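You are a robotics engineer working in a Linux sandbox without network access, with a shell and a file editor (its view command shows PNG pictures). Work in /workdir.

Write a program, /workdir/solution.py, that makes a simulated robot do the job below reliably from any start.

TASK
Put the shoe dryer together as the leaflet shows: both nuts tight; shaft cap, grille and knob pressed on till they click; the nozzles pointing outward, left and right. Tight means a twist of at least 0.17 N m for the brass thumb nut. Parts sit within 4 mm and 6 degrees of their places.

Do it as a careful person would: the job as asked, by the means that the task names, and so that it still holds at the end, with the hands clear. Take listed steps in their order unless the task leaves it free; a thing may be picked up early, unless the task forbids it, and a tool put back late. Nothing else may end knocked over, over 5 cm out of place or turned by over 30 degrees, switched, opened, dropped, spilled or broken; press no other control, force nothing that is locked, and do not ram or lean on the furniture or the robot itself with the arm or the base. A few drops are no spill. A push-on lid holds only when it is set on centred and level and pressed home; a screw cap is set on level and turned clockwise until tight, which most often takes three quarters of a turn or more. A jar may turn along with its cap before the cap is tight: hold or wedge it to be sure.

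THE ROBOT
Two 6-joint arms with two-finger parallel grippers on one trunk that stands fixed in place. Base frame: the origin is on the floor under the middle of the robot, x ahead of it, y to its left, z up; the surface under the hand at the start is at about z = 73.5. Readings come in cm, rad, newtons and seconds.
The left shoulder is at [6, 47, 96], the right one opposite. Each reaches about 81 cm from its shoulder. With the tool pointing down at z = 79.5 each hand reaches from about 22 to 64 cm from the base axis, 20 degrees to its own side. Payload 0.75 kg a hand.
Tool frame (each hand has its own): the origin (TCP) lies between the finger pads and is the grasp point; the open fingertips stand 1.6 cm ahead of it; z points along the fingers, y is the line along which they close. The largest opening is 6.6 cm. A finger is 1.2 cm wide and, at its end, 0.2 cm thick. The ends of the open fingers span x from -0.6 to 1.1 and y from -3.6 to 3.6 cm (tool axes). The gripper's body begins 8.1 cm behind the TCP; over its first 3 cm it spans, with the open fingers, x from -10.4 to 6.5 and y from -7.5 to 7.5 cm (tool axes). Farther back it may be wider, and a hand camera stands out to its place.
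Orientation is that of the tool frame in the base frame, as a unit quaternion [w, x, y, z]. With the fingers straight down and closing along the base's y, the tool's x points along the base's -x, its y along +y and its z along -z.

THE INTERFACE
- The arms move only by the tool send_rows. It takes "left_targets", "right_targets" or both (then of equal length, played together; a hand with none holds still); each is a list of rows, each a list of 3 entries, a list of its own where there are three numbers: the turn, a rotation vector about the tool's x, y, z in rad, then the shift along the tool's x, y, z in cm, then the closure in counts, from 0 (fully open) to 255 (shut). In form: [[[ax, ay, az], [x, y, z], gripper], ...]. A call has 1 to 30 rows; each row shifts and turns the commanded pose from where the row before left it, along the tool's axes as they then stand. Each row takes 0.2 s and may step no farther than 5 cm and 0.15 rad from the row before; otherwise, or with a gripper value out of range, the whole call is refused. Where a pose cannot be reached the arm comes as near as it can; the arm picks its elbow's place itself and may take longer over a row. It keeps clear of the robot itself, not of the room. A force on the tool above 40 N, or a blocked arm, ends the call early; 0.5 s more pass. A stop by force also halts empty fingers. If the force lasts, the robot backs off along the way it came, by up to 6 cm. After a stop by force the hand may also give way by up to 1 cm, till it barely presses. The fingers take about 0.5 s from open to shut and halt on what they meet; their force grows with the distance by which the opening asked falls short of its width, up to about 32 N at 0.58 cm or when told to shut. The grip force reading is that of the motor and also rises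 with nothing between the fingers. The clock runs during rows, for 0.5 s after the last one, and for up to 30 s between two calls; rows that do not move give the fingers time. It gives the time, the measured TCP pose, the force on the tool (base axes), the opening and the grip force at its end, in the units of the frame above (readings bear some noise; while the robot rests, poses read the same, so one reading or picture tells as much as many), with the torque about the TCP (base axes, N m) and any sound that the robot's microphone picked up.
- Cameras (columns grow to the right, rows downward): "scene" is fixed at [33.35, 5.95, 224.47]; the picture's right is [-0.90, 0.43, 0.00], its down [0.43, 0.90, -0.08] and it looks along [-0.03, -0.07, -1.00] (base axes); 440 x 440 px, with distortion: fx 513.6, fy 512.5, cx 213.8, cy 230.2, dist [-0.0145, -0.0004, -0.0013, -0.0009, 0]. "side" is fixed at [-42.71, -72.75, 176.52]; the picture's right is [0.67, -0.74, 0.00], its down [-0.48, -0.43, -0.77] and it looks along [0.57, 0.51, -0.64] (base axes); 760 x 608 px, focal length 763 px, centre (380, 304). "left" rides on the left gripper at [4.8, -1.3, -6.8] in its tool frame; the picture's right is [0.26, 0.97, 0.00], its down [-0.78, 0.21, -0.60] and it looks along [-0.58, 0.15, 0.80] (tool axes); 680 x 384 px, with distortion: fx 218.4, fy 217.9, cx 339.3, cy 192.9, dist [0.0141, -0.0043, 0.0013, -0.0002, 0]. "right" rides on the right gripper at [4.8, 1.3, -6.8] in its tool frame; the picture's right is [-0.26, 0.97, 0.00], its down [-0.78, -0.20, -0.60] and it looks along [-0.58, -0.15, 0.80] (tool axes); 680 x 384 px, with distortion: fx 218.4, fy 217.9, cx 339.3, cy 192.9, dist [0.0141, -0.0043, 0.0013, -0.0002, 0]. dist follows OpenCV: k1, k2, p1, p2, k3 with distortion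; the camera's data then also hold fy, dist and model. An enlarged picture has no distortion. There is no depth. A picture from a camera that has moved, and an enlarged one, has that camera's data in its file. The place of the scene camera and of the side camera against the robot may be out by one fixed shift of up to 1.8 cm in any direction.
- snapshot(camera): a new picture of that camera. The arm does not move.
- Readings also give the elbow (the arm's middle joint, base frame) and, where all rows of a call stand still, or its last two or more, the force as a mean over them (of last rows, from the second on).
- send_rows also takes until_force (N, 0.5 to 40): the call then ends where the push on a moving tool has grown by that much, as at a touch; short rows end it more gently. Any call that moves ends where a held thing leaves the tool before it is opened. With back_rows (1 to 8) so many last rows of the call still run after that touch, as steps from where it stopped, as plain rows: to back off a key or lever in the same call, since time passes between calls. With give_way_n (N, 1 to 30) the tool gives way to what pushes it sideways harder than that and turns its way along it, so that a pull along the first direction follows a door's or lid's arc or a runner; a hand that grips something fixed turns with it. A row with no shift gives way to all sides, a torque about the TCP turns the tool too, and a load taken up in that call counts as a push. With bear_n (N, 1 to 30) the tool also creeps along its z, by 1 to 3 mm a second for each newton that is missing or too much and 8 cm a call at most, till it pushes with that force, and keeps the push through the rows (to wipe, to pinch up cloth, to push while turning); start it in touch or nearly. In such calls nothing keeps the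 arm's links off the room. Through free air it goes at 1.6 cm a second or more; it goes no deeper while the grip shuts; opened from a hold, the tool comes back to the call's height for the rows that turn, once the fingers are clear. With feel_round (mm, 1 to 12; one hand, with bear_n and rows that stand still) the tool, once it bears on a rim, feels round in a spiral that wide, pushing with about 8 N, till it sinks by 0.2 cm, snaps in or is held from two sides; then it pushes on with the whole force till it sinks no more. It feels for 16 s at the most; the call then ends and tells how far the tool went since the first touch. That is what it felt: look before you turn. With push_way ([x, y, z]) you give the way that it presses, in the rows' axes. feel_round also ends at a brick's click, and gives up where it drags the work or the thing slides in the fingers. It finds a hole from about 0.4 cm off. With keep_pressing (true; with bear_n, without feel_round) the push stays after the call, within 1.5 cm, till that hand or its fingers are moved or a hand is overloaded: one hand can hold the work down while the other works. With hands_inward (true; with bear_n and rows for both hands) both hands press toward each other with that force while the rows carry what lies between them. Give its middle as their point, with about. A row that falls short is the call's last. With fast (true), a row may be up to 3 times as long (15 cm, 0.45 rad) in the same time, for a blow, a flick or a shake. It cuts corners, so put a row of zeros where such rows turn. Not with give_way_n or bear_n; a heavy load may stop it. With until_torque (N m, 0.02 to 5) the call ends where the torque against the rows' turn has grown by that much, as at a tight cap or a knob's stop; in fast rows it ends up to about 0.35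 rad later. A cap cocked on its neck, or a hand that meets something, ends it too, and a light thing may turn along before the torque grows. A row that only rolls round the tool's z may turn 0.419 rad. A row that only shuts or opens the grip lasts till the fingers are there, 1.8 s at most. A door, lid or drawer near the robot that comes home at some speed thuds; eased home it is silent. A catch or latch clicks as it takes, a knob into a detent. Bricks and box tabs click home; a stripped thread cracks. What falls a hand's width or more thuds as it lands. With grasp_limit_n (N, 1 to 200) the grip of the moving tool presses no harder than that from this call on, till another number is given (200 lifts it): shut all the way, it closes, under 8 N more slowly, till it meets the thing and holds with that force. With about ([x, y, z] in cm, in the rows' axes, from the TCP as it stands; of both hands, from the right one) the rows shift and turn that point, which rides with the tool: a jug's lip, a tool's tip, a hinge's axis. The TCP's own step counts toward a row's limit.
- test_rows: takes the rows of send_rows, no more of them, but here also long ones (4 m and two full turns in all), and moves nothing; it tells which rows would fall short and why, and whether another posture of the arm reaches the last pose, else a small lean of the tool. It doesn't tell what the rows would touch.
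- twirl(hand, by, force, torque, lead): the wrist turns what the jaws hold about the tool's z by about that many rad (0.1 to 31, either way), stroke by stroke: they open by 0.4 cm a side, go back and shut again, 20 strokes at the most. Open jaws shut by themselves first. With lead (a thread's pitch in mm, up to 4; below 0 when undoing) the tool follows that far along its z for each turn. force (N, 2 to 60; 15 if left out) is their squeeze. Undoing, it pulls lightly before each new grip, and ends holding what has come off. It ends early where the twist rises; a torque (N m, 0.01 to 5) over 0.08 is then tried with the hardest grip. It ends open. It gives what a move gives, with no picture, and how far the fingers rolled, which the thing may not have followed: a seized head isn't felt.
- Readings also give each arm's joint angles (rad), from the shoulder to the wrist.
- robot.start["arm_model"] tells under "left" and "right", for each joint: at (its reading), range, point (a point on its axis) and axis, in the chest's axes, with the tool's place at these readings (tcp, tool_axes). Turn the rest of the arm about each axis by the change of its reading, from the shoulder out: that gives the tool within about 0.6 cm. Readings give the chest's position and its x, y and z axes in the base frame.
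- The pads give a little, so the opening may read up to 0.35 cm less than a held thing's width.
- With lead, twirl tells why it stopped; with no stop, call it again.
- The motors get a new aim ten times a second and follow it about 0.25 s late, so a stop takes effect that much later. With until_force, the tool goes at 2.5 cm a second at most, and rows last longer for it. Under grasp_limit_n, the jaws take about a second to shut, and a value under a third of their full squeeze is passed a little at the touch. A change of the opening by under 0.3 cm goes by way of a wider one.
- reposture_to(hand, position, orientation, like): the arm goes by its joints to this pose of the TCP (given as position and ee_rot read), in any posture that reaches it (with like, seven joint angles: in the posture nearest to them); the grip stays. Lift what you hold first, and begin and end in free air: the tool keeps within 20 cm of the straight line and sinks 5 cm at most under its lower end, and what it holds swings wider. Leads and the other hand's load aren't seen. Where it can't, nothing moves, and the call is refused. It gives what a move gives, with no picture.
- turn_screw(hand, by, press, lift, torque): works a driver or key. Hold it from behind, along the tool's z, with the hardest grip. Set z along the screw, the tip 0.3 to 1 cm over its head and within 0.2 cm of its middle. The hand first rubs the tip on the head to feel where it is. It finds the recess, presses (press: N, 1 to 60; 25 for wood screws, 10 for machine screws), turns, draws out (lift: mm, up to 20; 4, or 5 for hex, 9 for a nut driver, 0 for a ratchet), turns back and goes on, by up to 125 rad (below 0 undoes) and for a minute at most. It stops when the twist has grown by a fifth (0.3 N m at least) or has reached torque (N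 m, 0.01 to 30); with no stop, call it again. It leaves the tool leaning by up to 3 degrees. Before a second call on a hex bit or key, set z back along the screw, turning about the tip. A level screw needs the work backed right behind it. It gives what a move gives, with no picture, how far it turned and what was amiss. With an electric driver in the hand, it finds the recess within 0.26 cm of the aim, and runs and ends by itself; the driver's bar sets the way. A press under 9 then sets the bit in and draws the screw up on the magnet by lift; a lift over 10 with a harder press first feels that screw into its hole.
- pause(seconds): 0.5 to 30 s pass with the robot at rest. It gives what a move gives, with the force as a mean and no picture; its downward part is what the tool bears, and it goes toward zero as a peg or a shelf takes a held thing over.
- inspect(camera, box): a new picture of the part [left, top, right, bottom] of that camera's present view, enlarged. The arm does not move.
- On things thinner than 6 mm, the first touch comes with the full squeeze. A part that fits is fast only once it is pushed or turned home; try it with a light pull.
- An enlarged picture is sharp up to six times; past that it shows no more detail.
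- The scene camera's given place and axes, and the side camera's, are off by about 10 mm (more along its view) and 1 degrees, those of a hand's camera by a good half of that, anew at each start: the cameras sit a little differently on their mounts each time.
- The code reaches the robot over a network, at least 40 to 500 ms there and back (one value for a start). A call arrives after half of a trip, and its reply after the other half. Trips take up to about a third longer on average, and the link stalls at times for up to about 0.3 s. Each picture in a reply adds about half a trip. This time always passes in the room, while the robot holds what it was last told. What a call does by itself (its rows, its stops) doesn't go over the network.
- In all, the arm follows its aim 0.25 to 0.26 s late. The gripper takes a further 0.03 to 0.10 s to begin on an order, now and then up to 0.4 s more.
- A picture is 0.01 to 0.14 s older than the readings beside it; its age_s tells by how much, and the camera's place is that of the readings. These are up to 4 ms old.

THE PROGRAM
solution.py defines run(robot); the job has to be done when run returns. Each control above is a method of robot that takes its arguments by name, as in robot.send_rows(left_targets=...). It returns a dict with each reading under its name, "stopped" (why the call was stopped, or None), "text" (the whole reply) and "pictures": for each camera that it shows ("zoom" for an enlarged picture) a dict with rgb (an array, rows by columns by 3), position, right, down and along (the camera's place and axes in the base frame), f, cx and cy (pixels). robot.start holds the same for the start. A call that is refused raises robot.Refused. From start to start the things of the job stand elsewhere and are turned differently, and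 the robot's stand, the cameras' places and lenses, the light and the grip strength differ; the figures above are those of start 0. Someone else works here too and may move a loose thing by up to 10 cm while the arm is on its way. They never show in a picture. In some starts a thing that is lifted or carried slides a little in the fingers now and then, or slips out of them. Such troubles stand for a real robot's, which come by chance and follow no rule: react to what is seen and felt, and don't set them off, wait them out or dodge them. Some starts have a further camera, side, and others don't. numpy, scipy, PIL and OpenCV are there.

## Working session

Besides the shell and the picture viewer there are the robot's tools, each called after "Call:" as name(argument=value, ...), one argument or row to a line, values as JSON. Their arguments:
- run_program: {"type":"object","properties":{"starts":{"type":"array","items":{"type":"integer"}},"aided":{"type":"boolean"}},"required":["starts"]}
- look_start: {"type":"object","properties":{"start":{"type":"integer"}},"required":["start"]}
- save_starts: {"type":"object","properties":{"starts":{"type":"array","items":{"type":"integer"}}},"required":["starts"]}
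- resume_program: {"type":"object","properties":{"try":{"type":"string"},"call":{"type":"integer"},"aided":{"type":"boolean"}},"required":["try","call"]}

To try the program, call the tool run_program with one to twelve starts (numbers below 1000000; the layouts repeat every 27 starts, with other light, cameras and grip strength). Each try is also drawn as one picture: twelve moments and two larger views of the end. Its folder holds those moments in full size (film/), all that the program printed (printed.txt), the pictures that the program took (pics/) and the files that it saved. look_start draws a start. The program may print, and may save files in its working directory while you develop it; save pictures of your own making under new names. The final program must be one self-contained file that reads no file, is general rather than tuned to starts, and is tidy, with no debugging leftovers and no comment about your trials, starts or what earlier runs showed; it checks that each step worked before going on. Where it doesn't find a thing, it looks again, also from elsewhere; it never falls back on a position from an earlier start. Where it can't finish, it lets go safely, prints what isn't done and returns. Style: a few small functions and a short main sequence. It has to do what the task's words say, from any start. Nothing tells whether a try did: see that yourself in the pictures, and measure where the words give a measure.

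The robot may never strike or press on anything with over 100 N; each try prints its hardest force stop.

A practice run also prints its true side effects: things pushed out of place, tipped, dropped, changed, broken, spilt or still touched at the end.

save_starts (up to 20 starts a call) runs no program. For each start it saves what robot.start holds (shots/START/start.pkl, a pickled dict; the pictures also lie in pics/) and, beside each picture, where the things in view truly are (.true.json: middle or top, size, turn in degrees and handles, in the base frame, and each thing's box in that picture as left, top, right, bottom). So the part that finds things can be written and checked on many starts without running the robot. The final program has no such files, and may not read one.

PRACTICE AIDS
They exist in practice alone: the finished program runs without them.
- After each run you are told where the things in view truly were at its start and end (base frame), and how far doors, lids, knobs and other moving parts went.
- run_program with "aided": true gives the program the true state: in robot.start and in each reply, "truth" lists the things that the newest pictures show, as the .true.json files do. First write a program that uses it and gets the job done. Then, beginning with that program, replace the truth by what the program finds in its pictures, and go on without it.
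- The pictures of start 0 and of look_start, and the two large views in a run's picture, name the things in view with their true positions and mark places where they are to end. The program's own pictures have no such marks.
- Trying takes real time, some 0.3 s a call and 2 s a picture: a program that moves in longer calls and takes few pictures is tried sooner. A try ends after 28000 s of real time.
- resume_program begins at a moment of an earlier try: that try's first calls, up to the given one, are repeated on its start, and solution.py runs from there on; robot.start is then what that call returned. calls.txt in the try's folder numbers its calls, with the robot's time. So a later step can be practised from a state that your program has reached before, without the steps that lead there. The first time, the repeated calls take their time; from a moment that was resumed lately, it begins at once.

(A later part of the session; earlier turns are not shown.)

```bash
cd /workdir; for s in 29 34 40 41 49 43 52 38 55 36; do echo "=== $s"; grep "Trouble\|TEXT\|AUDIT\|SITE\|TIGHT\|Stopped\|Not done\|put together\|Error" runs/030_start$s/log.txt | cut -c1-170 | head -60; done
```

```text
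=== 29
SITE [44.3   6.73 73.7 ] [36.3   6.73 73.7 ]
    TEXT 175 heard: snap
TIGHTEN left 2.7 3.9000000000000012 [ 0. -0. -1.]
  TIGHT 2 38.1 [-0.1  -0.12  0.12]
Trouble: the nut is not where it was
TIGHTEN left 2.7 3.9000000000000012 [ 0. -0. -1.]
  TIGHT 2 38.7 [-0.12 -0.17  0.11]
    TEXT 699 heard: snap
    TEXT 746 heard: snap
Trouble: the nozzle does not sit right
  AUDIT short tube [41.7 12.4 84.2] 0 9.4
Trouble: the nozzle is not to be seen in its place
  AUDIT short tube [41.7 12.4 84.2] 0 9.5
  AUDIT nozzle [36.3 -3.2 83.7] 0 8.0
Trouble: the nozzle is not to be seen in its place
  AUDIT short tube [41.7 12.4 84.2] 0 9.5
  AUDIT nozzle [36.4 -3.2 83.7] 0 8.0
Trouble: the nozzle is not where it was
  AUDIT short tube [41.7 12.4 84.2] 0 9.5
  AUDIT nozzle [36.4 -3.2 83.7] 0 13.0
    TEXT 1312 heard: thud
Trouble: the nozzle is not to be seen in its place
  AUDIT short tube [41.7 12.4 84.2] 0 9.5
  AUDIT nozzle [36.3 -3.2 83.7] 0 9.9
Trouble: the fingers do not get round the nozzle
  AUDIT short tube [41.7 12.4 84.2] 0 9.5
  AUDIT nozzle [36.3 -3.2 83.7] 0 9.9
Trouble: the fingers do not get round the nozzle
  AUDIT short tube [41.7 12.4 84.2] 0 9.5
  AUDIT nozzle [36.3 -3.2 83.7] 0 9.9
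Trouble: the nozzle is not where it was
  AUDIT short tube [41.7 12.4 84.2] 0 9.6
  AUDIT nozzle [36.3 -3.2 83.7] 0 12.9
Trouble: there is no way to get at the part
  AUDIT short tube [41.7 12.4 84.2] 0 9.6
  AUDIT nozzle [36.3 -3.2 83.7] 0 12.9
Trouble: there is no way to get at the part
  AUDIT short tube [41.7 12.4 84.2] 0 9.6
  AUDIT nozzle [36.3 -3.2 83.7] 0 12.9
Trouble: there is no way to get at the part
  AUDIT short tube [41.7 12.4 84.2] 0 9.6
  AUDIT nozzle [36.3 -3.2 83.7] 0 12.9
Trouble: there is no way to get at the part
  AUDIT short tube [41.7 12.4 84.2] 0 9.6
  AUDIT nozzle [36.3 -3.2 83.7] 0 12.9
Trouble: there is no way to get at the part
  AUDIT short tube [41.7 12.4 84.2] 0 9.6
  AUDIT nozzle [36.3 -3.2 83.7] 0 12.8
Trouble: there is no way to get at the part
    raise Trouble("there is no way to get at the part")
<run_path>.Trouble: there is no way to get at the part
Trouble: GAVE UP nozzle
  AUDIT short tube [41.7 12.4 84.2] 0 9.6
  AUDIT nozzle [36.3 -3.2 83.7] 0 12.9
Trouble: there is no way to get at the part
  AUDIT short tube [41.7 12.4 84.2] 0 9.6
  AUDIT nozzle [36.3 -3.2 83.7] 0 12.9
Trouble: there is no way to get at the part
  AUDIT short tube [41.7 12.4 84.2] 0 9.6
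  AUDIT nozzle [36.3 -3.2 83.7] 0 12.9
=== 34
  AUDIT short tube [ 68.6 -24.7  77.6] 0 1.3
SITE [42.98  1.34 73.7 ] [32.98  1.34 73.7 ]
    TEXT 125 heard: snap
Trouble: the filter does not sit right
Trouble: the filter does not sit right
TIGHTEN left 3.3 3.0 [ 0. -0. -1.]
  TIGHT 2 38.4 [-0.18  0.11  0.21]
TIGHTEN right 2.7 3.9000000000000004 [ 0.  0. -1.]
  TIGHT 2 38.3 [-0.01 -0.07  0.06]
    TEXT 803 heard: snap
    TEXT 834 heard: snap
Trouble: the long tube is not to be seen in its place
Trouble: there is no way to get at the part
Trouble: there is no way to get at the part
Trouble: there is no way to get at the part
Trouble: there is no way to get at the part
Trouble: there is no way to get at the part
Trouble: there is no way to get at the part
Trouble: there is no way to get at the part
    raise Trouble("there is no way to get at the part")
<run_path>.Trouble: there is no way to get at the part
Trouble: GAVE UP long tube
Trouble: the nozzle is not to be seen in its place
Trouble: the nozzle is not to be seen in its place
Trouble: the nozzle is not to be seen in its place
Trouble: the nozzle is not to be seen in its place
    TEXT 1484 heard: thud
Trouble: the nozzle is not to be seen in its place
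Trouble: the nozzle is not to be seen in its place
    TEXT 1599 heard: thud
Trouble: the nozzle is not to be seen in its place
    raise Trouble(f"the {thing.kind} is not to be seen in its place", thing)
<run_path>.Trouble: the nozzle is not to be seen in its place
Trouble: GAVE UP nozzle
  AUDIT nozzle [ 56.2 -16.   75. ] 102 14.1
Trouble: the nozzle is not where it was
Trouble: the nozzle does not sit right
AttributeError: 'NoneType' object has no attribute 'shape'
=== 40
SITE [44.43  7.07 73.7 ] [38.43  9.07 73.7 ]
    TEXT 165 heard: snap
    TEXT 167 heard: pop
Trouble: the cap is not to be seen in its place
  AUDIT fan [ 21.9 -66.5 102.6] 24 77.2
  AUDIT long tube [ 49.5 -38.2  80.6] 0 1.2
  AUDIT long tube [ 52.1 -43.6  80.6] 0 1.4
  AUDIT cap [ 22.7 -66.6 104.3] 24 99
  AUDIT fan [ 21.8 -66.4 102.6] 24 77.1
  AUDIT long tube [ 49.5 -38.2  80.6] 0 1.2
  AUDIT long tube [ 52.1 -43.6  80.6] 0 1.4
  AUDIT cap [ 22.7 -66.6 104.3] 24 99
  AUDIT cap [ 22.6 -66.4 104.3] 24 99
Trouble: no cap is to be seen
  AUDIT fan [ 22.1 -66.5 102.9] 22 77.1
  AUDIT long tube [ 49.5 -38.2  80.6] 0 1.2
  AUDIT long tube [ 52.1 -43.6  80.6] 0 1.4
  AUDIT cap [ 22.9 -66.5 104.5] 22 99
  AUDIT cap [ 22.9 -66.5 104.6] 23 99
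  AUDIT fan [ 22.1 -66.5 103.2] 22 77.1
  AUDIT long tube [ 49.5 -38.2  80.6] 0 1.2
  AUDIT long tube [ 52.1 -43.6  80.6] 0 1.4
  AUDIT cap [ 23.  -66.5 104.8] 22 99
Trouble: no cap is to be seen
  AUDIT fan [ 22.2 -66.7 102.8] 21 77.3
  AUDIT long tube [ 49.5 -38.2  80.6] 0 1.2
  AUDIT long tube [ 52.1 -43.6  80.6] 0 1.4
  AUDIT cap [ 23.1 -66.6 104.5] 21 99
  AUDIT fan [ 22.1 -66.7 103.1] 21 77.3
  AUDIT long tube [ 49.5 -38.2  80.6] 0 1.2
  AUDIT long tube [ 52.1 -43.6  80.6] 0 1.4
  AUDIT cap [ 23.1 -66.6 104.5] 21 99
  AUDIT cap [ 23.  -66.7 104.7] 21 99
Trouble: no cap is to be seen
  AUDIT fan [ 21.8 -66.4 102.5] 22 77.1
  AUDIT long tube [ 49.5 -38.2  80.6] 0 1.2
  AUDIT long tube [ 52.1 -43.6  80.6] 0 1.4
  AUDIT cap [ 23.5 -66.3 103.4] 65 99
  AUDIT fan [ 21.6 -66.3 102.5] 21 77.0
  AUDIT long tube [ 49.5 -38.2  80.6] 0 5.5
  AUDIT long tube [ 52.1 -43.6  80.6] 0 1.4
  AUDIT short tube [ 24.8 -31.8  77.6] 0 25.7
  AUDIT cap [ 23.5 -66.3 103.4] 65 99
  AUDIT cap [ 23.4 -66.3 103.4] 65 99
  AUDIT cap [ 23.4 -66.3 103.5] 65 99
Trouble: no cap is to be seen
  AUDIT fan [ 22.2 -66.4 102.6] 21 77.0
  AUDIT long tube [ 49.5 -38.2  80.6] 0 1.2
  AUDIT long tube [ 52.1 -43.6  80.6] 0 1.4
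  AUDIT cap [ 23.9 -66.3 103.5] 65 99
  AUDIT fan [ 22.  -66.2 102.6] 21 76.8
  AUDIT long tube [ 49.5 -38.2  80.6] 0 1.2
  AUDIT long tube [ 52.1 -43.6  80.6] 0 1.4
  AUDIT cap [ 23.8 -66.2 103.5] 65 99
Trouble: no cap is to be seen
  AUDIT fan [ 21.9 -66.6 102.6] 21 77.3
  AUDIT long tube [ 49.5 -38.2  80.6] 0 1.2
  AUDIT long tube [ 52.1 -43.6  80.6] 0 1.4
  AUDIT cap [ 23.6 -66.5 103.6] 65 99
  AUDIT fan [ 21.9 -66.5 102.6] 21 77.2
=== 41
SITE [ 47.83 -10.06  73.7 ] [ 35.83 -10.06  73.7 ]
    TEXT 196 heard: snap
TIGHTEN right 2.7 3.9000000000000012 [ 0.  0. -1.]
  TIGHT 2 38.3 [ 0.06 -0.06  0.02]
TIGHTEN right 2.7 3.9000000000000012 [ 0.  0. -1.]
  TIGHT 2 38.1 [0.1 0.  0.1]
    TEXT 773 heard: snap
    TEXT 838 heard: snap
The shoe dryer is put together.
=== 49
SITE [46.16 -8.41 73.7 ] [36.16 -4.41 73.7 ]
    TEXT 164 heard: snap
    TEXT 165 left hand out of reach, approached as far as the arm can: row 1 (row 1: the arm can't take that pose from this posture; short by 0.0 cm and 0.052 rad)
TIGHTEN left 2.7 3.9000000000000012 [ 0. -0. -1.]
  TIGHT 2 42.0 [ 0.03 -0.21  0.07]
TIGHTEN right 2.7 3.9000000000000012 [ 0.  0. -1.]
  TIGHT 2 38.5 [ 0.04 -0.15  0.13]
    TEXT 750 heard: snap
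    TEXT 828 heard: snap
The shoe dryer is put together.
=== 43
  AUDIT housing [54.9 12.3 77.5] 0 1.4
  AUDIT fan [40.3 12.8 74.6] 0 1.4
  AUDIT filter [38.4 47.5 76.5] 0 1.7
  AUDIT pot [42.3 58.  75.6] 0 1.8
  AUDIT filter [39.6 43.2 76.5] 0 1.6
  AUDIT pot [35.8 -2.4 75.6] 0 1.4
  AUDIT lid [55.  45.6 74.8] 0 1.7
  AUDIT long tube [72.3 -7.6 80.6] 0 1.3
  AUDIT short tube [42.4  0.3 77.6] 0 1.3
  AUDIT short tube [ 62.2 -12.4  77.6] 0 1.2
  AUDIT cap [43.4 25.2 74.2] 0 1.5
SITE [55.87 11.28 73.7 ] [35.87  9.28 73.7 ]
    TEXT 267 heard: snap
Trouble: the pot is not in the fingers
  AUDIT housing [35.5 10.4 77.5] 0 1.2
  AUDIT pot [41.6 58.  75.6] 0 2.0
  AUDIT lid [55.  45.6 74.8] 0 1.9
  AUDIT long tube [72.3 -7.6 80.6] 0 1.4
  AUDIT cap [35.5 10.4 78.5] 0 1.2
TIGHTEN left 2.7 3.9000000000000012 [ 0. -0. -1.]
  TIGHT 2 38.7 [0.04 0.01 0.07]
TIGHTEN left 2.7 3.9000000000000012 [ 0. -0. -1.]
  TIGHT 2 38.1 [ 0.04 -0.    0.07]
    TEXT 868 heard: snap
    TEXT 900 heard: snap
Trouble: the long tube does not sit right
  AUDIT housing [37.4  9.4 77.5] 0 1.2
  AUDIT fan [37.4  9.4 76.6] 0 1.2
  AUDIT filter [36.8 13.6 76.7] 0 1.4
  AUDIT pot [36.3 18.6 76.4] 0 1.4
  AUDIT lid [37.3  9.3 81. ] 0 1.2
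  AUDIT long tube [42.6 -0.3 87.2] 0 1.5
  AUDIT long tube [40.1 20.  87.2] 0 1.4
  AUDIT short tube [32.1 19.  84.2] 0 1.4
  AUDIT cap [37.4  9.4 78.5] 0 1.2
Trouble: the fingers do not get round the nozzle
  AUDIT housing [37.4  9.4 77.5] 0 1.2
  AUDIT fan [37.3  9.4 76.6] 0 1.3
  AUDIT filter [36.8 13.6 76.7] 0 1.4
  AUDIT filter [37.8  5.2 76.7] 0 1.2
  AUDIT pot [36.3 18.6 76.4] 0 1.4
  AUDIT lid [37.3  9.3 81. ] 0 1.2
  AUDIT long tube [42.5 -0.3 87.2] 0 1.2
  AUDIT long tube [40.1 20.  87.2] 0 1.4
  AUDIT short tube [32.1 19.  84.2] 0 1.3
  AUDIT cap [37.4  9.4 78.5] 0 1.2
Trouble: the fingers do not get round the nozzle
  AUDIT housing [37.4  9.4 77.5] 0 1.2
  AUDIT fan [37.3  9.4 76.6] 0 1.3
  AUDIT filter [36.8 13.6 76.7] 0 1.4
  AUDIT filter [37.8  5.2 76.7] 0 1.2
  AUDIT pot [36.3 18.6 76.4] 0 1.4
  AUDIT lid [37.3  9.3 81. ] 0 1.2
  AUDIT long tube [42.5 -0.3 87.2] 0 1.2
  AUDIT long tube [40.1 20.  87.2] 0 1.4
  AUDIT short tube [32.1 19.  84.2] 0 1.3
  AUDIT cap [37.4  9.4 78.5] 0 1.2
Trouble: the fingers do not get round the nozzle
  AUDIT housing [37.4  9.4 77.5] 0 1.2
  AUDIT fan [37.3  9.4 76.6] 0 1.3
=== 52
SITE [58.87 -9.56 73.7 ] [40.87 -7.56 73.7 ]
    TEXT 265 heard: snap
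    TEXT 339 heard: pop
    TEXT 340 heard: snap
TIGHTEN right 3.8 3.9000000000000012 [ 0.  0. -1.]
  TIGHT 2 46.1 [ 0.12 -0.09  0.  ]
TIGHTEN right 4.2 3.9000000000000004 [ 0.  0. -1.]
  TIGHT 2 38.6 [ 0.06 -0.17  0.15]
    TEXT 899 heard: snap
    TEXT 942 heard: snap
The shoe dryer is put together.
=== 38
SITE [48.91 -8.15 73.7 ] [34.91 -8.15 73.7 ]
    TEXT 220 heard: snap
    TEXT 221 heard: pop
Trouble: the cap is not to be seen in its place
  AUDIT fan [ 23.3 -66.5 102.6] 21 58.5
  AUDIT cap [ 24.  -66.6 104.3] 21 99
  AUDIT fan [ 23.2 -66.5 102.5] 21 58.6
  AUDIT cap [ 23.9 -66.5 104.2] 21 99
  AUDIT fan [ 23.  -66.4 102.5] 20 58.5
  AUDIT cap [ 23.8 -66.5 104.3] 20 99
  AUDIT fan [ 23.  -66.4 102.6] 20 58.5
    TEXT 266 heard: thud, thud
Trouble: the cap is not where it was
  AUDIT fan [ 60.  -61.1  74.6] 180 57.2
  AUDIT cap [ 41.  -37.3  74.2] 90 99
  AUDIT fan [ 60.  -61.1  74.6] 180 57.2
  AUDIT cap [ 41.  -37.3  74.2] 90 99
Trouble: no cap is to be seen
  AUDIT fan [ 60.  -61.1  74.6] 180 57.2
  AUDIT cap [ 41.  -37.3  74.2] 90 99
  AUDIT fan [ 60.  -61.1  74.6] 180 57.2
  AUDIT cap [ 41.  -37.3  74.2] 90 99
Trouble: no cap is to be seen
  AUDIT fan [ 60.  -61.1  74.6] 180 57.2
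  AUDIT cap [ 41.  -37.3  74.2] 90 99
  AUDIT fan [ 60.  -61.1  74.6] 180 57.2
  AUDIT cap [ 41.  -37.3  74.2] 90 99
Trouble: no cap is to be seen
  AUDIT fan [ 60.  -61.1  74.6] 180 57.2
  AUDIT cap [ 41.  -37.3  74.2] 90 99
  AUDIT fan [ 60.  -61.1  74.6] 180 57.2
  AUDIT cap [ 41.  -37.3  74.2] 90 99
Trouble: no cap is to be seen
  AUDIT fan [ 60.  -61.1  74.6] 180 57.2
  AUDIT cap [ 41.  -37.3  74.2] 90 99
  AUDIT fan [ 60.  -61.1  74.6] 180 57.2
  AUDIT cap [ 41.  -37.3  74.2] 90 99
Trouble: no cap is to be seen
    raise Trouble(f"no {kind} is to be seen")
<run_path>.Trouble: no cap is to be seen
Trouble: GAVE UP cap
  AUDIT fan [ 60.  -61.1  74.6] 180 57.2
  AUDIT cap [ 41.  -37.3  74.2] 90 99
Trouble: the filter does not sit right
  AUDIT fan [ 60.  -61.1  74.6] 180 57.1
  AUDIT cap [ 41.  -37.3  74.2] 90 99
Trouble: the pot does not go in
  AUDIT fan [ 60.  -61.1  74.6] 180 57.5
  AUDIT cap [ 41.  -37.3  74.2] 90 99
Trouble: the lid is not in the fingers
  AUDIT fan [ 60.  -61.1  74.6] 180 57.5
  AUDIT cap [ 41.  -37.3  74.2] 90 99
Trouble: there is no way to get at the part
  AUDIT fan [ 60.  -61.1  74.6] 180 57.5
  AUDIT cap [ 41.  -37.3  74.2] 90 99
Trouble: there is no way to get at the part
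  AUDIT fan [ 60.  -61.1  74.6] 180 57.5
  AUDIT cap [ 41.  -37.3  74.2] 90 99
Trouble: there is no way to get at the part
  AUDIT fan [ 60.  -61.1  74.6] 180 57.5
=== 55
SITE [50.44 -9.03 73.7 ] [40.44 -7.03 73.7 ]
    TEXT 223 heard: snap
Trouble: the filter does not go in
Trouble: the filter does not go in
TIGHTEN right 3.0 3.9000000000000012 [ 0.  0. -1.]
  TIGHT 2 37.1 [0.14 0.   0.01]
TIGHTEN right 2.7 3.9000000000000004 [ 0.  0. -1.]
  TIGHT 2 37.9 [ 0.13 -0.13  0.09]
    TEXT 1330 heard: snap
Trouble: the knob has swung round in the fingers
    TEXT 1399 heard: snap
The shoe dryer is put together.
=== 36
  AUDIT filter [28.3 37.9 76.5] 0 1.2
SITE [46.02 -4.11 73.7 ] [32.02 -0.11 73.7 ]
Trouble: the knob has swung round in the fingers
  AUDIT filter [28.3 37.9 76.5] 0 1.2
    TEXT 226 heard: snap
    TEXT 415 heard: thud
Trouble: the lid is not in the fingers
  AUDIT lid [44.2 31.7 74.8] 0 1.4
TIGHTEN right 3.1 3.9000000000000012 [ 0.  0. -1.]
  TIGHT 2 53.5 [ 0.11 -0.01  0.03]
Trouble: the nut is not where it was
TIGHTEN left 2.7 3.9000000000000012 [ 0. -0. -1.]
  TIGHT 2 39.8 [ 0.07 -0.04  0.1 ]
    TEXT 874 heard: snap
    TEXT 912 heard: snap
Trouble: the nozzle has swung round in the fingers
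Trouble: the nozzle did not stay where it was put
Trouble: the nozzle does not sit right
The shoe dryer is put together.
```

```bash
cd /workdir && cat src/j_hands.py
```

```text
# ---------------------------------------------------------------- picking up and putting on

TIGHT_TWIST = 0.24
THREAD_ANGLE = 39.0


def unspun(kind, T, like):
    """A round thing's pose T, turned about its axis to be nearest to another."""
    return pose(T[:3, 3], between(like[:3, 2], T[:3, 2]) @ like[:3, :3]) if kind in ROUND else T


def hover_over(thing, tool):
    """The tool drawn back till its fingertips are clear of the thing."""
    return backed(tool, 3.6 - carry(inv(tool) @ thing.T, thing.shape.corners)[:, 2].min())


def track(cell, arm, thing, reach, tilt=None, guesses=()):
    """Measure a resting thing's pose from close by; tell whether it was seen."""
    view = cell.screened(arm.look(thing.middle(), thing.shape.radius + reach), thing)
    tilt, fits = tilt or (8 if thing.kind == "nozzle" else 0.7), []
    nearer = unit(view.eye - thing.middle())
    for T in [*guesses, thing.T, shifted(thing.T, 0.7 * nearer), shifted(thing.T, -0.7 * nearer)]:
        fits.append(locate(thing.shape, [view], T, doubt((2, 2, 0.3), (tilt, tilt, 15)), reach))
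        if fits[-1].score > 0.55 and len(fits) > len(guesses):
            break
    fit = max(fits, key=lambda fit: fit.score * (fit.count >= 40))
    print("  track", thing.kind, round(fit.score, 2), fit.count, offset(fit.T, thing.T)[:3], offset(fit.T, thing.T)[3:] / DEG)  #dbg
    show(view, (thing.shape, fit.T))  #dbg
    if fit.score < 0.37 or fit.count < 40:
        return False
    thing.T = unspun(thing.kind, fit.T, thing.T)
    return True


def check_hold(arm, view=None, reach=0.6):
    """Measure how the load sits in the fingers; tell by what angle it has turned in them."""
    thing, before, axes = arm.load, arm.load.T, arm.tool()[:3, :3]
    view = view or arm.look(thing.middle(), thing.shape.radius + 0.6)
    fit = locate(thing.shape, [view], before, doubt((0.4, 0.15, 0.3), (2, 3, 3), axes), reach)
    slips, swings = (0, -6, 6, -12, 12, -20, 20, -30, 30), range(40, 330, 12) if thing.kind in TOP_HEAVY else ()
    for least, angles in (max(0.5, 0.85 * arm.match), slips), (0.41, swings):
        if fit.score < least:
            turned = [nudged(before, np.r_[0, 0, 0, a * DEG * axes[:, 1]], carry(arm.tool(), UP)) for a in angles]
            slid = [locate(thing.shape, [view], T, doubt((1, 0.2, 1), 5, axes), 1.5, 1) for T in turned]
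            fit = max([fit] + slid, key=lambda f: f.score * min(1, f.count / (0.8 * fit.count + 1)) + 0.08 * (f is fit))
    print("  hold", round(fit.score, 2), fit.count, arm.width, offset(inv(arm.tool()) @ fit.T, arm.held) * np.r_[1, 1, 1, [1 / DEG] * 3])  #dbg
    show(view, (thing.shape, fit.T))  #dbg
    if fit.score > 0.3:
        thing.T = unspun(thing.kind, fit.T, before)
        arm.held, arm.match = inv(arm.tool()) @ thing.T, fit.score
    angle = norm(offset(thing.T, before)[3:])
    if angle > 22 * DEG:
        raise Trouble(f"the {thing.kind} has swung round in the fingers")
    return angle


def roomy_opening(cell, thing, tool, slacks):
    """The widest of these openings for which there is room round a thing."""
    terrain, tool = cell.bench.terrain(thing), raised(tool, 0.4)
    widths = [opening(thing.kind, slack) for slack in slacks]
    return max((w for w in widths if terrain.clearance(carry(tool, hand_points(w))) >= 0.4), default=opening(thing.kind))


def reach_for(cell, arm, thing, tool):
    """Bring the open fingers round a thing, watching it on the way."""
    grip, tilt = inv(thing.T) @ tool, 5 if cell.bench.on_housing(thing) and not thing.slot else None
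    arm.closure = closure_for(roomy_opening(cell, thing, tool, (1.1, 1.45, 1.8)))
    cell.travel(arm, raised(hover_over(thing, tool), 1))
    for look, reach in enumerate((2.0, 1.0, 0.6, 0.6)):
        before = thing.middle()
        if not track(cell, arm, thing, reach, tilt):
            cell.bench.ghosts.append(thing)
            raise Trouble(f"the {thing.kind} is not where it was", thing)
        arm.glide(hover_over(thing, thing.T @ grip))
        if look and norm(thing.middle() - before) < 0.3:
            break
    arm.glide(backed(thing.T @ grip, 1.4), 1.0, until_force=12)
    if arm.ease(thing.T @ grip, 8) > 0.6:
        arm.glide(hover_over(thing, arm.tool()), 1.0)
        raise Trouble(f"the fingers do not get round the {thing.kind}")
    print("  at pick", offset(arm.tool(), thing.T @ grip)[:3])  #dbg


def pick(cell, move):
    arm, thing = cell.use(move.side), move.thing
    reach_for(cell, arm, thing, move.pick)
    arm.load, arm.held, arm.match = thing, inv(arm.tool()) @ thing.T, 0.7
    arm.grip(0)
    arm.follow(cell.rising(arm, arm.tool(), 4))
    arm.snapped = False
    check_hold(arm)
    return arm


def tool_for(cell, arm, goal):
    """The tool's pose that brings the load to the goal, in the handiest of its like turns."""
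    kind = arm.load.kind
    turns = range(0, 360, 6) if kind in ROUND else [0, 180] if kind == "filter" else [0]
    tools = np.array([goal @ flat(0, 0, 0, a * DEG) @ inv(arm.held) for a in turns])
    for terrain, lift in ((cell.bench.terrain(arm.load), 0), (cell.bench.terrain(arm.load), 0.8), (None, 0.8)):
        cost = efforts(arm.chain, raised(tools, lift), terrain, opening(kind))
        if cost.min() < np.inf:
            return tools[cost.argmin()]
    return tools[norm(arm.chain.wrist(tools), axis=1).argmin()]


def goal_for(cell, slot, like):
    """The slot's pose, in the one of its equal turns that is nearest to another pose."""
    goals = [cell.bench.housing.T @ slot.place @ flat(0, 0, 0, a) for a in (0, math.pi * (slot.kind == "filter"))]
    return unspun(slot.kind, min(goals, key=lambda T: norm(T - like)), like)


def sight_seat(cell, arm, slot):
    """The slot's pose and the load's, measured in one enlarged view."""
    goal = goal_for(cell, slot, arm.load.T)
    rim = raised(goal, slot.rim - slot.place[2, 3])[:3, 3]
    view = arm.look((rim + arm.load.middle()) / 2, arm.load.shape.radius + 1.5 + norm(rim - arm.load.middle()) / 2)
    check_hold(arm, view, 0.3)
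    if slot.kind == "nozzle":
        base = min((t for t in cell.bench.things if t.slot and "tube" in t.kind), key=lambda t: norm(t.T[:2, 3] - goal[:2, 3]))
        shape, view, unsure, reach = base.shape, cell.screened(view, base), doubt((0.4, 0.4, 0.15), 0.7), 0.8
    else:
        base, (shape, view), unsure, reach = cell.bench.housing, cell.landmark(view), doubt((0.15, 0.15, 0.05), 0.2), 0.3
    fit = locate(shape, [view], base.T, unsure, reach)
    seen = unspun(base.kind, fit.T, base.T) @ inv(base.T) @ goal if fit.score > 0.3 else goal
    print("  seat", round(fit.score, 2), fit.count, offset(seen, goal)[:3], "load off", offset(arm.load.T, seen) * np.r_[1, 1, 1, [1 / DEG] * 3])  #dbg
    show(view, (shape, fit.T))  #dbg
    if fit.count > 150 and fit.score < 0.2 and slot.kind not in ("nozzle", "lid"):
        raise Trouble(f"the seat of the {slot.kind} is not where it was")
    return seen


class Hunch:
    """Where to try next for a seat, beside the place at which it was seen along a line of sight."""

    def __init__(self, sight):
        steps = np.linspace(-0.6, 0.6, 31)
        self.spots, self.aim = np.stack(np.meshgrid(steps, steps), -1).reshape(-1, 2), np.zeros(2)
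        spread = 0.09 ** 2 * np.eye(2) + 0.25 ** 2 * np.outer(sight[:2], sight[:2])
        self.odds = (1 + (self.spots @ inv(spread) * self.spots).sum(1) / 4) ** -3

    def rule_out(self, spot):
        far = norm(self.spots - spot, axis=1)
        self.odds *= 1 - 0.6 * np.exp(-(far / 0.16) ** 2)
        self.aim = self.spots[np.argmax(self.odds * np.exp(-far / 0.5))]


def creep(arm, goal, lift, calm, hunch):
    """Lower the load in small steps, steering it over its seat and feeling round; tell whether it went in."""
    kind, touches, inside = arm.load.kind, 0, -0.4
    for step in range(45):
        miss, push = offset(goal, arm.load.T), arm.force[2] - calm
        height = -miss[2] - lift
        print("     ", step, -miss[:2], round(height, 2), arm.force, miss[3:] / DEG, hunch.aim)  #dbg
        if arm.snapped or height < inside:
            return True
        if touches > (3 if kind in ("filter", "nozzle", "grille") else 14) or touches and norm(arm.force[:2]) > 15:
            break
        if push > 5 and height < 0.6:
            inside, touches = inside if touches else height - 0.22, touches + 1
            hunch.rule_out(-miss[:2])
        aside, tilt = miss[:2] + hunch.aim, miss[3:] - np.clip(miss[3:], -0.6 * DEG, 0.6 * DEG)
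        over = touches or height < -0.1 or norm(aside) < 0.08 + 0.004 * step + 0.5 * max(height - 0.2, 0)
        sink = np.interp(push, (2, 5, 8, 11), (-max(0.14, 0.3 * height), -0.04, 0, 0.1)) if over else 0
        arm.nudge(np.r_[0.7 * aside, sink, 0.4 * tilt], arm.load.T[:3, 3])
    return kind in SNAPPING and height < (0.2 if kind == "grille" else -0.2)


def lower(arm, point, level, calm):
    """Take a point of the tool straight down till it clicks or bears on something at about this level."""
    goal = np.r_[carry(arm.tool(), point)[:2], level]
    for _ in range(20):
        miss = goal - carry(arm.tool(), point)
        print("   lower", -miss, arm.force)  #dbg
        if arm.snapped or arm.force[2] - calm > 5 or miss[2] > 0.8:
            break
        aside = 0.7 * (miss[:2] - np.clip(miss[:2], -0.12, 0.12))
        arm.nudge(np.r_[aside, np.clip(0.4 * miss[2], -0.6, -0.15), 0, 0, 0], carry(arm.tool(), point))


def press(arm, level, lift, calm):
    """Push the load down till it clicks or sits; tell whether it is in."""
    thing = arm.load
    if thing.kind == "filter" and check_hold(arm) > 3 * DEG:
        return False
    lower(arm, arm.held[:3, 3], level, calm)
    for force in range(6, 18 if thing.kind in SNAPPING else 14, 2):
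        if arm.snapped or thing.kind not in SNAPPING and thing.T[2, 3] < level + 0.25:
            break
        arm.bear(force * UP, arm.held[:3, 3])
        print("   press", force, round(thing.T[2, 3] - level, 2), arm.force, arm.lag / DEG)  #dbg
    if arm.snapped:
        return True
    check_hold(arm)
    print("   in", round(thing.T[2, 3] - level, 2), thing.T[:3, 2])  #dbg
    return thing.T[2, 3] < level + min(0.6 * lift, 0.45) and angle_between(thing.T[:3, 2], UP) < 5 * DEG


def let_go(cell, arm):
    """Open as wide as there is room, and draw back. The least pull would undo a click, so that push stays on."""
    thing, arm.load = arm.load, None
    if not arm.snapped:
        arm.relax()
    arm.grip(roomy_opening(cell, thing, arm.tool(), (1.1, 1.5, 2.0, 2.6)))
    arm.glide(hover_over(thing, arm.tool()), 1.0)
    thing.fast = arm.snapped and thing.kind in SNAPPING


def put_down(cell, arm, goal):
    thing, tool = arm.load, tool_for(cell, arm, goal)
    goal, arm.snapped = tool @ arm.held, False
    cell.travel(arm, raised(tool, 3))
    check_hold(arm)
    calm = arm.force[2]
    arm.glide(raised(goal, 1) @ inv(arm.held), 1.0, until_force=10)
    lower(arm, arm.held[:3, 3], goal[2, 3], calm)
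    if thing.T[2, 3] > goal[2, 3] + 1:
        raise Trouble(f"something keeps the {thing.kind} off the table")
    let_go(cell, arm)
    if not track(cell, arm, thing, 1.5):
        raise Trouble(f"the {thing.kind} did not stay where it was put", thing)


def insert(cell, arm, slot):
    """Bring the load to its slot and put it in."""
    lift, hunch = slot.rim - slot.place[2, 3], None
    for attempt in range(3 if slot.kind == "lid" else 7):
        above = raised(tool_for(cell, arm, cell.bench.housing.T @ slot.place), lift + 3)
        if not attempt or norm((above - arm.tool())[:3, 3]) > 1.5:
            cell.travel(arm, above)
        if slot.kind != "lid" and not cell.keep_sight(arm):
            continue
        arm.glide(raised(sight_seat(cell, arm, slot), lift + 0.8) @ inv(arm.held), 0.7)
        goal, calm = sight_seat(cell, arm, slot), arm.force[2]
        hunch = hunch or Hunch(unit((goal - arm.camera())[:3, 3]))
        cell.calibration.doubt_housing(0.1, 0.2 * DEG)
        if creep(arm, goal, lift, calm, hunch) and press(arm, goal[2, 3], lift, calm):
            return
        arm.glide(raised(arm.tool(), goal[2, 3] + lift + 3 - arm.load.T[2, 3]), 0.7)
    raise Trouble(f"the {slot.kind} does not go in")


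def confirm(cell, arm, thing, slot):
    """Look at a thing that should be in its slot, and note it as fitted if it is; tell whether it was seen."""
    if slot.kind != "lid":
        cell.sight_housing(arm, 3)
    goal = goal_for(cell, slot, thing.T)
    guesses = [goal @ flat(0, 0, 0, a * DEG) for a in ((0, -10, 10, -22, 22) if slot.kind == "nozzle" else [0])]
    if not thing.fast and not track(cell, arm, thing, 1.0, 2.5, guesses):
        return False
    goal = goal_for(cell, slot, thing.T)
    miss = offset(thing.T, goal, thing.shape.middle)
    print("  FINAL", thing.kind, thing.fast, miss * np.r_[1, 1, 1, [1 / DEG] * 3])  #dbg
    sits = norm(miss[:2]) < 0.8 and miss[2] < 0.5 and abs(miss[3:]).max() < 4.5 * DEG
    if thing.fast or sits:
        thing.slot, thing.T = slot, goal
    elif norm(miss[:2]) < 0.8:
        thing.T[2, 3] = max(thing.T[2, 3], goal[2, 3])
    return True


def mount(cell, arm, slot):
    """Fit the load into its slot, let go and see that it sits."""
    thing = arm.load
    insert(cell, arm, slot)
    let_go(cell, arm)
    if not confirm(cell, arm, thing, slot):
        raise Trouble(f"the {thing.kind} is not to be seen in its place", thing)
    if not thing.slot:
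        raise Trouble(f"the {thing.kind} does not sit right")


def push_home(cell, thing):
    """Press a seated part with the shut fingertips till it clicks."""
    top, before = thing.shape.corners[:, 2].max(), thing.T
    arm, tool = cell.approach(gazes(carry(thing.T, top * UP), [0]) @ pose(-TIPS), 0, thing)
    if not cell.keep_sight(arm):
        return
    arm.glide(raised(thing.T @ inv(before) @ tool, 1), 0.7)
    arm.glide(raised(thing.T @ inv(before) @ tool, 0.7))
    arm.snapped = False
    lower(arm, TIPS, thing.T[2, 3] + top, arm.force[2])
    for force in range(6, 32, 2):
        if not arm.snapped:
            arm.bear(force * UP, TIPS)
            print("   push", force, carry(arm.tool(), TIPS) - carry(thing.T, top * UP), arm.force)  #dbg
    arm.relax()
    arm.glide(raised(arm.tool(), 3), 1.0)
    thing.fast = arm.snapped
    if not thing.fast:
        thing.slot = None
        raise Trouble(f"the {thing.kind} does not click")


def nut_pose(cell, nut):
    """Where a nut should be on its stud after the turns that it has had."""
    return raised(goal_for(cell, nut.slot, nut.T), -THREAD * min(1, nut.turned / THREAD_ANGLE))


def wrench(arm, place, idle):
    """Twist on in small steps with the hardest grip; tell whether the nut stands a tight twist."""
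    arm.grip(0)
    aim = arm.q
    for _ in range(14):
        print("    wrench", round(arm.q[5], 3), "twist", round(arm.twist, 2), "idle", round(idle, 2), arm.force, arm.width)  #dbg
        if arm.twist > TIGHT_TWIST + max(idle, 0.04):
            return True
        last, aim = aim, arm.pivoted(aim + np.eye(6)[5] * (0.1 if arm.twist < 0.15 else 0.05), PADS, place)
        arm.lead(aim - last)
    return False


def stroke(arm, nut, angle):
    """Grip the nut, turn it by up to this angle and open; tell whether it proved tight."""
    place, first = nut.T[:3, 3], arm.q[5]
    arm.sweep(first + 0.1, PADS, place)
    idle = arm.twist
    arm.grip(2.0)
    if nut.turned < 7:
        arm.nudge(np.array([0, 0, -0.12, 0, 0, 0]), place)
    stopped = arm.sweep(first + angle, PADS, place, until_torque=0.12)
    nut.turned += arm.q[5] - first - 0.1
    print("   stroke", round(nut.turned, 1), "twist", round(arm.twist, 2), "idle", round(idle, 2), arm.force, arm.width, str(stopped)[:70])  #dbg
    tight = "torque" in (stopped or "") and wrench(arm, place, idle)
    arm.grip(3.8)
    return tight


def tighten(cell, nut):
    """Run a nut down in strokes till it proves tight twice in a row."""
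    top, nut.T, proofs = goal_for(cell, nut.slot, nut.T), nut_pose(cell, nut), 0
    cost, side, tool, angle = cell.bench.strokes(top, cell.bench.terrain(nut))
    if cost == np.inf:
        raise Trouble("no hand gets over the nut")
    print("TIGHTEN", side, round(cost, 1), angle, tool[:3, 2])  #dbg
    arm = cell.use(side)
    reach_for(cell, arm, nut, tool)
    first = arm.q[5]
    for _ in range(math.ceil(46 / angle) + 8):
        proofs = proofs + 1 if stroke(arm, nut, angle) else 0
        arm.sweep(first, PADS, nut.T[:3, 3])
        if proofs == 2:
            break
        track(cell, arm, nut, 0.5)
        centred = shifted(tool, (nut.T - top)[:3, 3] * (1, 1, 0))
        print("   nut", offset(nut.T, nut_pose(cell, nut))[:3], "tool", offset(arm.tool(), centred, PADS) * np.r_[1, 1, 1, [1 / DEG] * 3])  #dbg
        if norm(offset(arm.tool(), centred, PADS) * (1, 1, 1, 7, 7, 7)) > 0.4:
            arm.ease(centred, 8)
    arm.glide(hover_over(nut, arm.tool()), 1.0)
    cell.calibration.doubt_housing(0.3, 1 * DEG)
    cell.sight_housing(arm, 3)
    seat = raised(goal_for(cell, nut.slot, nut.T), -THREAD)
    if not track(cell, arm, nut, 1.0, 0.7, [seat]):
        raise Trouble("the nut is not on its stud", nut)
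    print("  TIGHT", proofs, round(nut.turned, 1), offset(nut.T, seat)[:3])  #dbg
    nut.fast = proofs == 2 and (nut.T[2, 3] < seat[2, 3] + 0.4 or nut.turned > 0.85 * THREAD_ANGLE)
    nut.T = seat
    if not nut.fast:
        raise Trouble("the nut is not tight yet")


def tug(cell, site):
    """Slide the housing to the site by one of its walls."""
    housing = cell.bench.housing
    site = pose(site[:3, 3], housing.T[:3, :3])
    move = cell.bench.tugs(site, cell.bench.terrain())
    if move.cost == np.inf:
        raise Trouble("no hand gets at the housing's wall")
    arm, grip = cell.use(move.side), inv(housing.T) @ move.pick
    arm.closure = closure_for(2.2)
    cell.travel(arm, backed(move.pick, 5))
    if not cell.keep_sight(arm):
        raise Trouble("the housing is not where it was")
    arm.glide(backed(housing.T @ grip, 3))
    if arm.ease(housing.T @ grip, 8) < 0.7:
        arm.grip(0)
        grip = inv(housing.T) @ arm.tool()
        arm.glide(site @ grip, 1.0)
        print("  tugged", offset(arm.tool(), site @ grip) * np.r_[1, 1, 1, [1 / DEG] * 3], arm.force, arm.reply["stopped"])  #dbg
        arm.relax()
        cell.calibration.doubt_housing(1.5, 6 * DEG, arm.tool() @ inv(grip))
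        cell.shift_housing(cell.calibration.housing())
        arm.grip(2.2)
    arm.glide(backed(arm.tool(), 5))
    cell.study_housing(move.side)
```

```bash
cd /workdir && cat sh.py; python sh.py 030_start40 "heard: pop" 45 14; echo; python sh.py 030_start38 "heard: pop" 30 10
```

```text
import sys,re
# sh.py RUNDIR pattern before after : condensed log around a pattern
L=open('runs/%s/log.txt'%sys.argv[1]).read().replace('\n     [o',' [o').splitlines()
drop=re.compile(sys.argv[5] if len(sys.argv)>5 else r'^      ?\d+ \[|^   lower|^   ease')
L=[l for l in L if not drop.search(l)]
last=-1
for i,l in enumerate(L):
    if re.search(sys.argv[2],l):
        a=max(last+1,i-int(sys.argv[3])); last=min(len(L)-1,i+int(sys.argv[4]))
        if a<=last: print('--'); print('\n'.join(x[:170] for x in L[a:last+1]))
--
  at pick [0.05 0.04 0.08]
  hold 0.69 268 5.28 [ 0.05 -0.03 -0.1  -0.23  0.38  0.  ] [o013] c70
  travel left [32.7  34.38 78.38] risk 0.5 14
  hold 0.77 268 5.28 [-0.01  0.    0.01 -0.08 -0.09  0.  ] [o014] c72
  track fan 0.77 278 [-0.    0.01 -0.07] [-0.02 -0.24  0.59] [o015] c82
  travel left [37.13  9.89 84.3 ] risk 1.6 47
  housing 0.66 415 [-0.11 -0.04 -0.15] [-0.21  0.15  0.2 ] [o016] c85
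  tugged [ 0.67  0.21 -0.01 -0.25 -0.41  1.19] [ 7.1 -4.3 -3. ] None
  travel left [39.16  9.42 97.7 ] risk 0.4 11
  housing 0.6 819 [-0.07  0.01  0.13] [-0.14  0.25  0.02] [o017] c94
  travel left [39.14  9.41 97.7 ] risk 0.6 17
  housing 0.6 996 [-0.01  0.03 -0.02] [ 0.12 -0.18  0.22] [o018] c96
MOVE fan left True 1.7 [32.75 34.37 75.37] [ 0.   -0.01 -1.  ] [39.14  9.44 75.5 ]
  travel left [32.74 34.39 80.27] risk 0.8 22
  track fan 0.77 285 [-0.14  0.01  0.04] [ 0.34 -0.1   0.62] [o019] c98
  track fan 0.78 280 [-0.01  0.    0.05] [-0.27 -0.2  -0.54] [o020] c100
  at pick [0.   0.04 0.08]
  hold 0.76 267 5.28 [ 0.11  0.01 -0.07 -0.27  0.33  0.  ] [o021] c106
  travel left [38.7   9.48 83.36] risk 0.6 18
  housing 0.72 468 [ 0.09  0.08 -0.03] [-0.21  0.1   0.2 ] [o022] c108
  hold 0.78 267 5.28 [-0.01 -0.01 -0.    0.11  0.07 -0.  ] [o023] c109
  seat 0.77 419 [ 0.05 -0.01  0.06] load off [-0.24  0.25  5.42  1.53 -0.12 -0.07] [o024] c109
  hold 0.78 267 5.28 [-0.01  0.    0.    0.04 -0.1  -0.  ] [o025] c111
  seat 0.77 433 [0.06 0.04 0.01] load off [ 0.11  0.    3.81 -0.05 -0.49 -0.  ] [o026] c111
  hold 0.75 267 5.28 [-0.01  0.01  0.   -0.1  -0.05  0.  ] [o027] c129
   in 0.03 [-0.01  0.    1.  ]
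  housing 0.7 575 [ 0.01  0.04 -0.12] [-0.05  0.31  0.05] [o028] c133
  track fan 0.77 271 [-0.15  0.06 -0.12] [ 0.1   0.49 -0.04] [o029] c134
  FINAL fan False [-0.06  0.04 -0.09 -0.12  0.08 -0.  ]
== done fan call 134 cpu 68 wall 409
MOVE cap right True 7.3 [54.63 -9.72 75.57] [ 0.59 -0.13 -0.8 ] [39.14  9.59 77.7 ]
  travel left [ 24.  66. 106.] risk 1.0 30
  travel right [52.79 -9.33 79.07] risk 1.0 30
  track cap 0.66 71 [-0.01  0.31  0.17] [ 0.05 -0.02 -0.63] [o030] c137
  track cap 0.67 114 [-0.06 -0.01 -0.14] [ 0.   -0.1  -1.38] [o031] c139
  at pick [-0.04  0.13 -0.1 ]
  hold 0.66 110 1.28 [-0.11  0.14 -0.13 -0.03 -0.85  0.05] [o032] c145
  travel right [39.04  9.16 83.25] risk 0.9 25
  housing 0.55 490 [-0.06 -0.05  0.05] [0.26 0.18 0.06] [o033] c147
  hold 0.6 112 1.28 [ 0.01 -0.01 -0.01  0.34 -0.82 -0.55] [o034] c148
  seat 0.6 432 [0.   0.   0.06] load off [ 0.2  -0.19  3.74  0.07 -1.05  0.13] [o035] c148
  hold 0.62 112 1.28 [-0.01 -0.03  0.02  0.21  0.3  -0.33] [o036] c150
  seat 0.64 173 [-0.03  0.02 -0.01] load off [ 0.05  0.11  1.59 -0.09 -0.38  0.05] [o037] c150
    TEXT 165 heard: snap
   press 6 0.07 [1.7 1.3 5.2] [ 0.13  1.68  1.01  0.37 -0.37 -0.53]
    TEXT 167 heard: pop
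  housing 0.45 396 [-0.41 -0.74 -0.03] [ 0.07 -0.25 -0.25] [o038] c168
  track cap 0.32 87 [-1.07  0.48 -0.19] [ 0.47  0.58 -1.44] [o039] c169
Trouble: the cap is not to be seen in its place
  travel right [35.7   4.95 91.68] risk 0.5 14
  housing 0.51 804 [ 0.09  0.   -0.03] [-0.04 -0.23  0.13] [o040] c171
  track cap 0.17 117 [-1.46  0.36  0.61] [ 0.34  0.2  -0.07] [o041] c172
  travel right [32.79  5.87 90.91] risk 0.1 3 [o042] c174
  travel right [ 24. -66. 106.] risk 1.1 33
  housing 0.65 959 [-0.05  0.   -0.  ] [ 0.01 -0.   -0.01] [o043] c185
  found lid 0.63 [46.8  40.44 73.5 ] 1.0
  found long tube 0.51 [ 52.95 -42.54  73.5 ] 1.0
  found long tube 0.5 [ 50.28 -37.24  73.5 ] 1.0
  found nozzle 0.73 [ 28.63 -12.3   73.5 ] 1.0
  found nozzle 0.63 [ 32.99 -33.94  73.46] 1.0

--
  hold 0.58 269 5.23 [-0.02 -0.03  0.03  0.16 -0.51  0.  ] [o031] c157
  travel right [36.55 -8.83 83.36] risk 0.8 19
  housing 0.58 630 [-0.08 -0.07 -0.02] [-0.12 -0.44  0.02] [o032] c159
  hold 0.7 269 5.23 [ 0.02  0.01 -0.01 -0.12  0.25 -0.  ] [o033] c160
  seat 0.63 511 [0.01 0.02 0.04] load off [ 0.05 -0.16  5.86 -0.25  0.29 -0.02] [o034] c160
  hold 0.67 269 5.23 [-0.   -0.   -0.   -0.01 -0.01 -0.  ] [o035] c162
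  seat 0.62 378 [0.03 0.   0.  ] load off [ 0.15  0.12  3.81 -0.05 -0.07 -0.11] [o036] c162
  hold 0.61 269 5.23 [ 0.03  0.   -0.01 -0.12  0.47 -0.  ] [o037] c180
   in -0.01 [0.01 0.   1.  ]
  housing 0.56 668 [ 0.01 -0.   -0.1 ] [ 0.24 -0.36  0.06] [o038] c184
  track fan 0.64 277 [-0.05 -0.09 -0.08] [ 0.64 -0.49 -0.  ] [o039] c185
  FINAL fan False [ 0.01  0.01 -0.08  0.4   0.01  0.  ]
== done fan call 185 cpu 83 wall 498
MOVE cap right True 8.9 [62.75 -4.58 75.53] [ 0.56  0.41 -0.72] [35.99 -8.86 77.7 ]
  travel right [61.   -5.85 78.77] risk 0.9 20
  track cap 0.58 115 [ 0.04 -0.17  0.13] [-0.16  0.11 -0.09] [o040] c187
  track cap 0.61 114 [-0.1  -0.12 -0.15] [-0.11  0.02  2.65] [o041] c189
  at pick [ 0.1  -0.01 -0.  ]
  hold 0.64 112 1.32 [ 0.01 -0.03 -0.06 -0.08 -0.96  0.17] [o042] c195
  travel right [36.02 -9.23 83.44] risk 0.9 22
  housing 0.51 451 [ 0.19 -0.07  0.11] [ 0.28 -0.4  -0.44] [o043] c197
  hold 0.51 111 1.32 [ 0.03 -0.   -0.02 -0.03 -0.17  0.06] [o044] c198
  seat 0.5 441 [0.05 0.04 0.15] load off [ 0.24 -0.08  4.18  0.48 -1.28  0.11] [o045] c198
  hold 0.65 112 1.32 [-0.03  0.    0.02  0.01 -1.2  -0.01] [o046] c200
  seat 0.54 192 [-0.02 -0.1  -0.05] load off [-0.12  0.05  1.53  1.04  0.35  0.07] [o047] c200
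   press 6 0.13 [-1.1 -0.7  8.7] [-0.23  1.72  0.34 -0.65  0.22 -0.64]
   press 8 0.14 [-0.8 -0.5  8.4] [-0.21  1.73  0.44 -0.57  0.33 -0.68]
   press 10 0.12 [-1.1 -3.   8.8] [-0.18  1.78  0.51 -1.43  0.3   0.17]
    TEXT 220 heard: snap
   press 12 0.03 [ 3.3  2.5 10.5] [-0.17  1.9   1.09 -1.27  0.03 -0.05]
    TEXT 221 heard: pop
  housing 0.4 434 [-0.17 -0.57 -0.08] [-0.68  0.07 -0.2 ] [o048] c223
  track cap 0.24 114 [0.61 1.2  0.08] [-0.05 -0.99 -0.69] [o049] c224
Trouble: the cap is not to be seen in its place
  travel right [34.4  -9.34 92.48] risk 1.1 31
  housing 0.43 819 [-0.09  0.1  -0.02] [-0.06 -0.03  0.22] [o050] c227
  track cap 0.23 117 [ 0.53 -0.77  0.64] [-1.53  0.09 -0.01] [o051] c228
  travel right [33.11 -8.93 92.25] risk 0.1 1 [o052] c230
  travel right [ 24. -66. 106.] risk 1.0 29
  housing 0.54 923 [ 0.08  0.05 -0.01] [-0.   -0.01 -0.04] [o053] c240
  found lid 0.58 [50.34 21.1  73.5 ] 1.0
```

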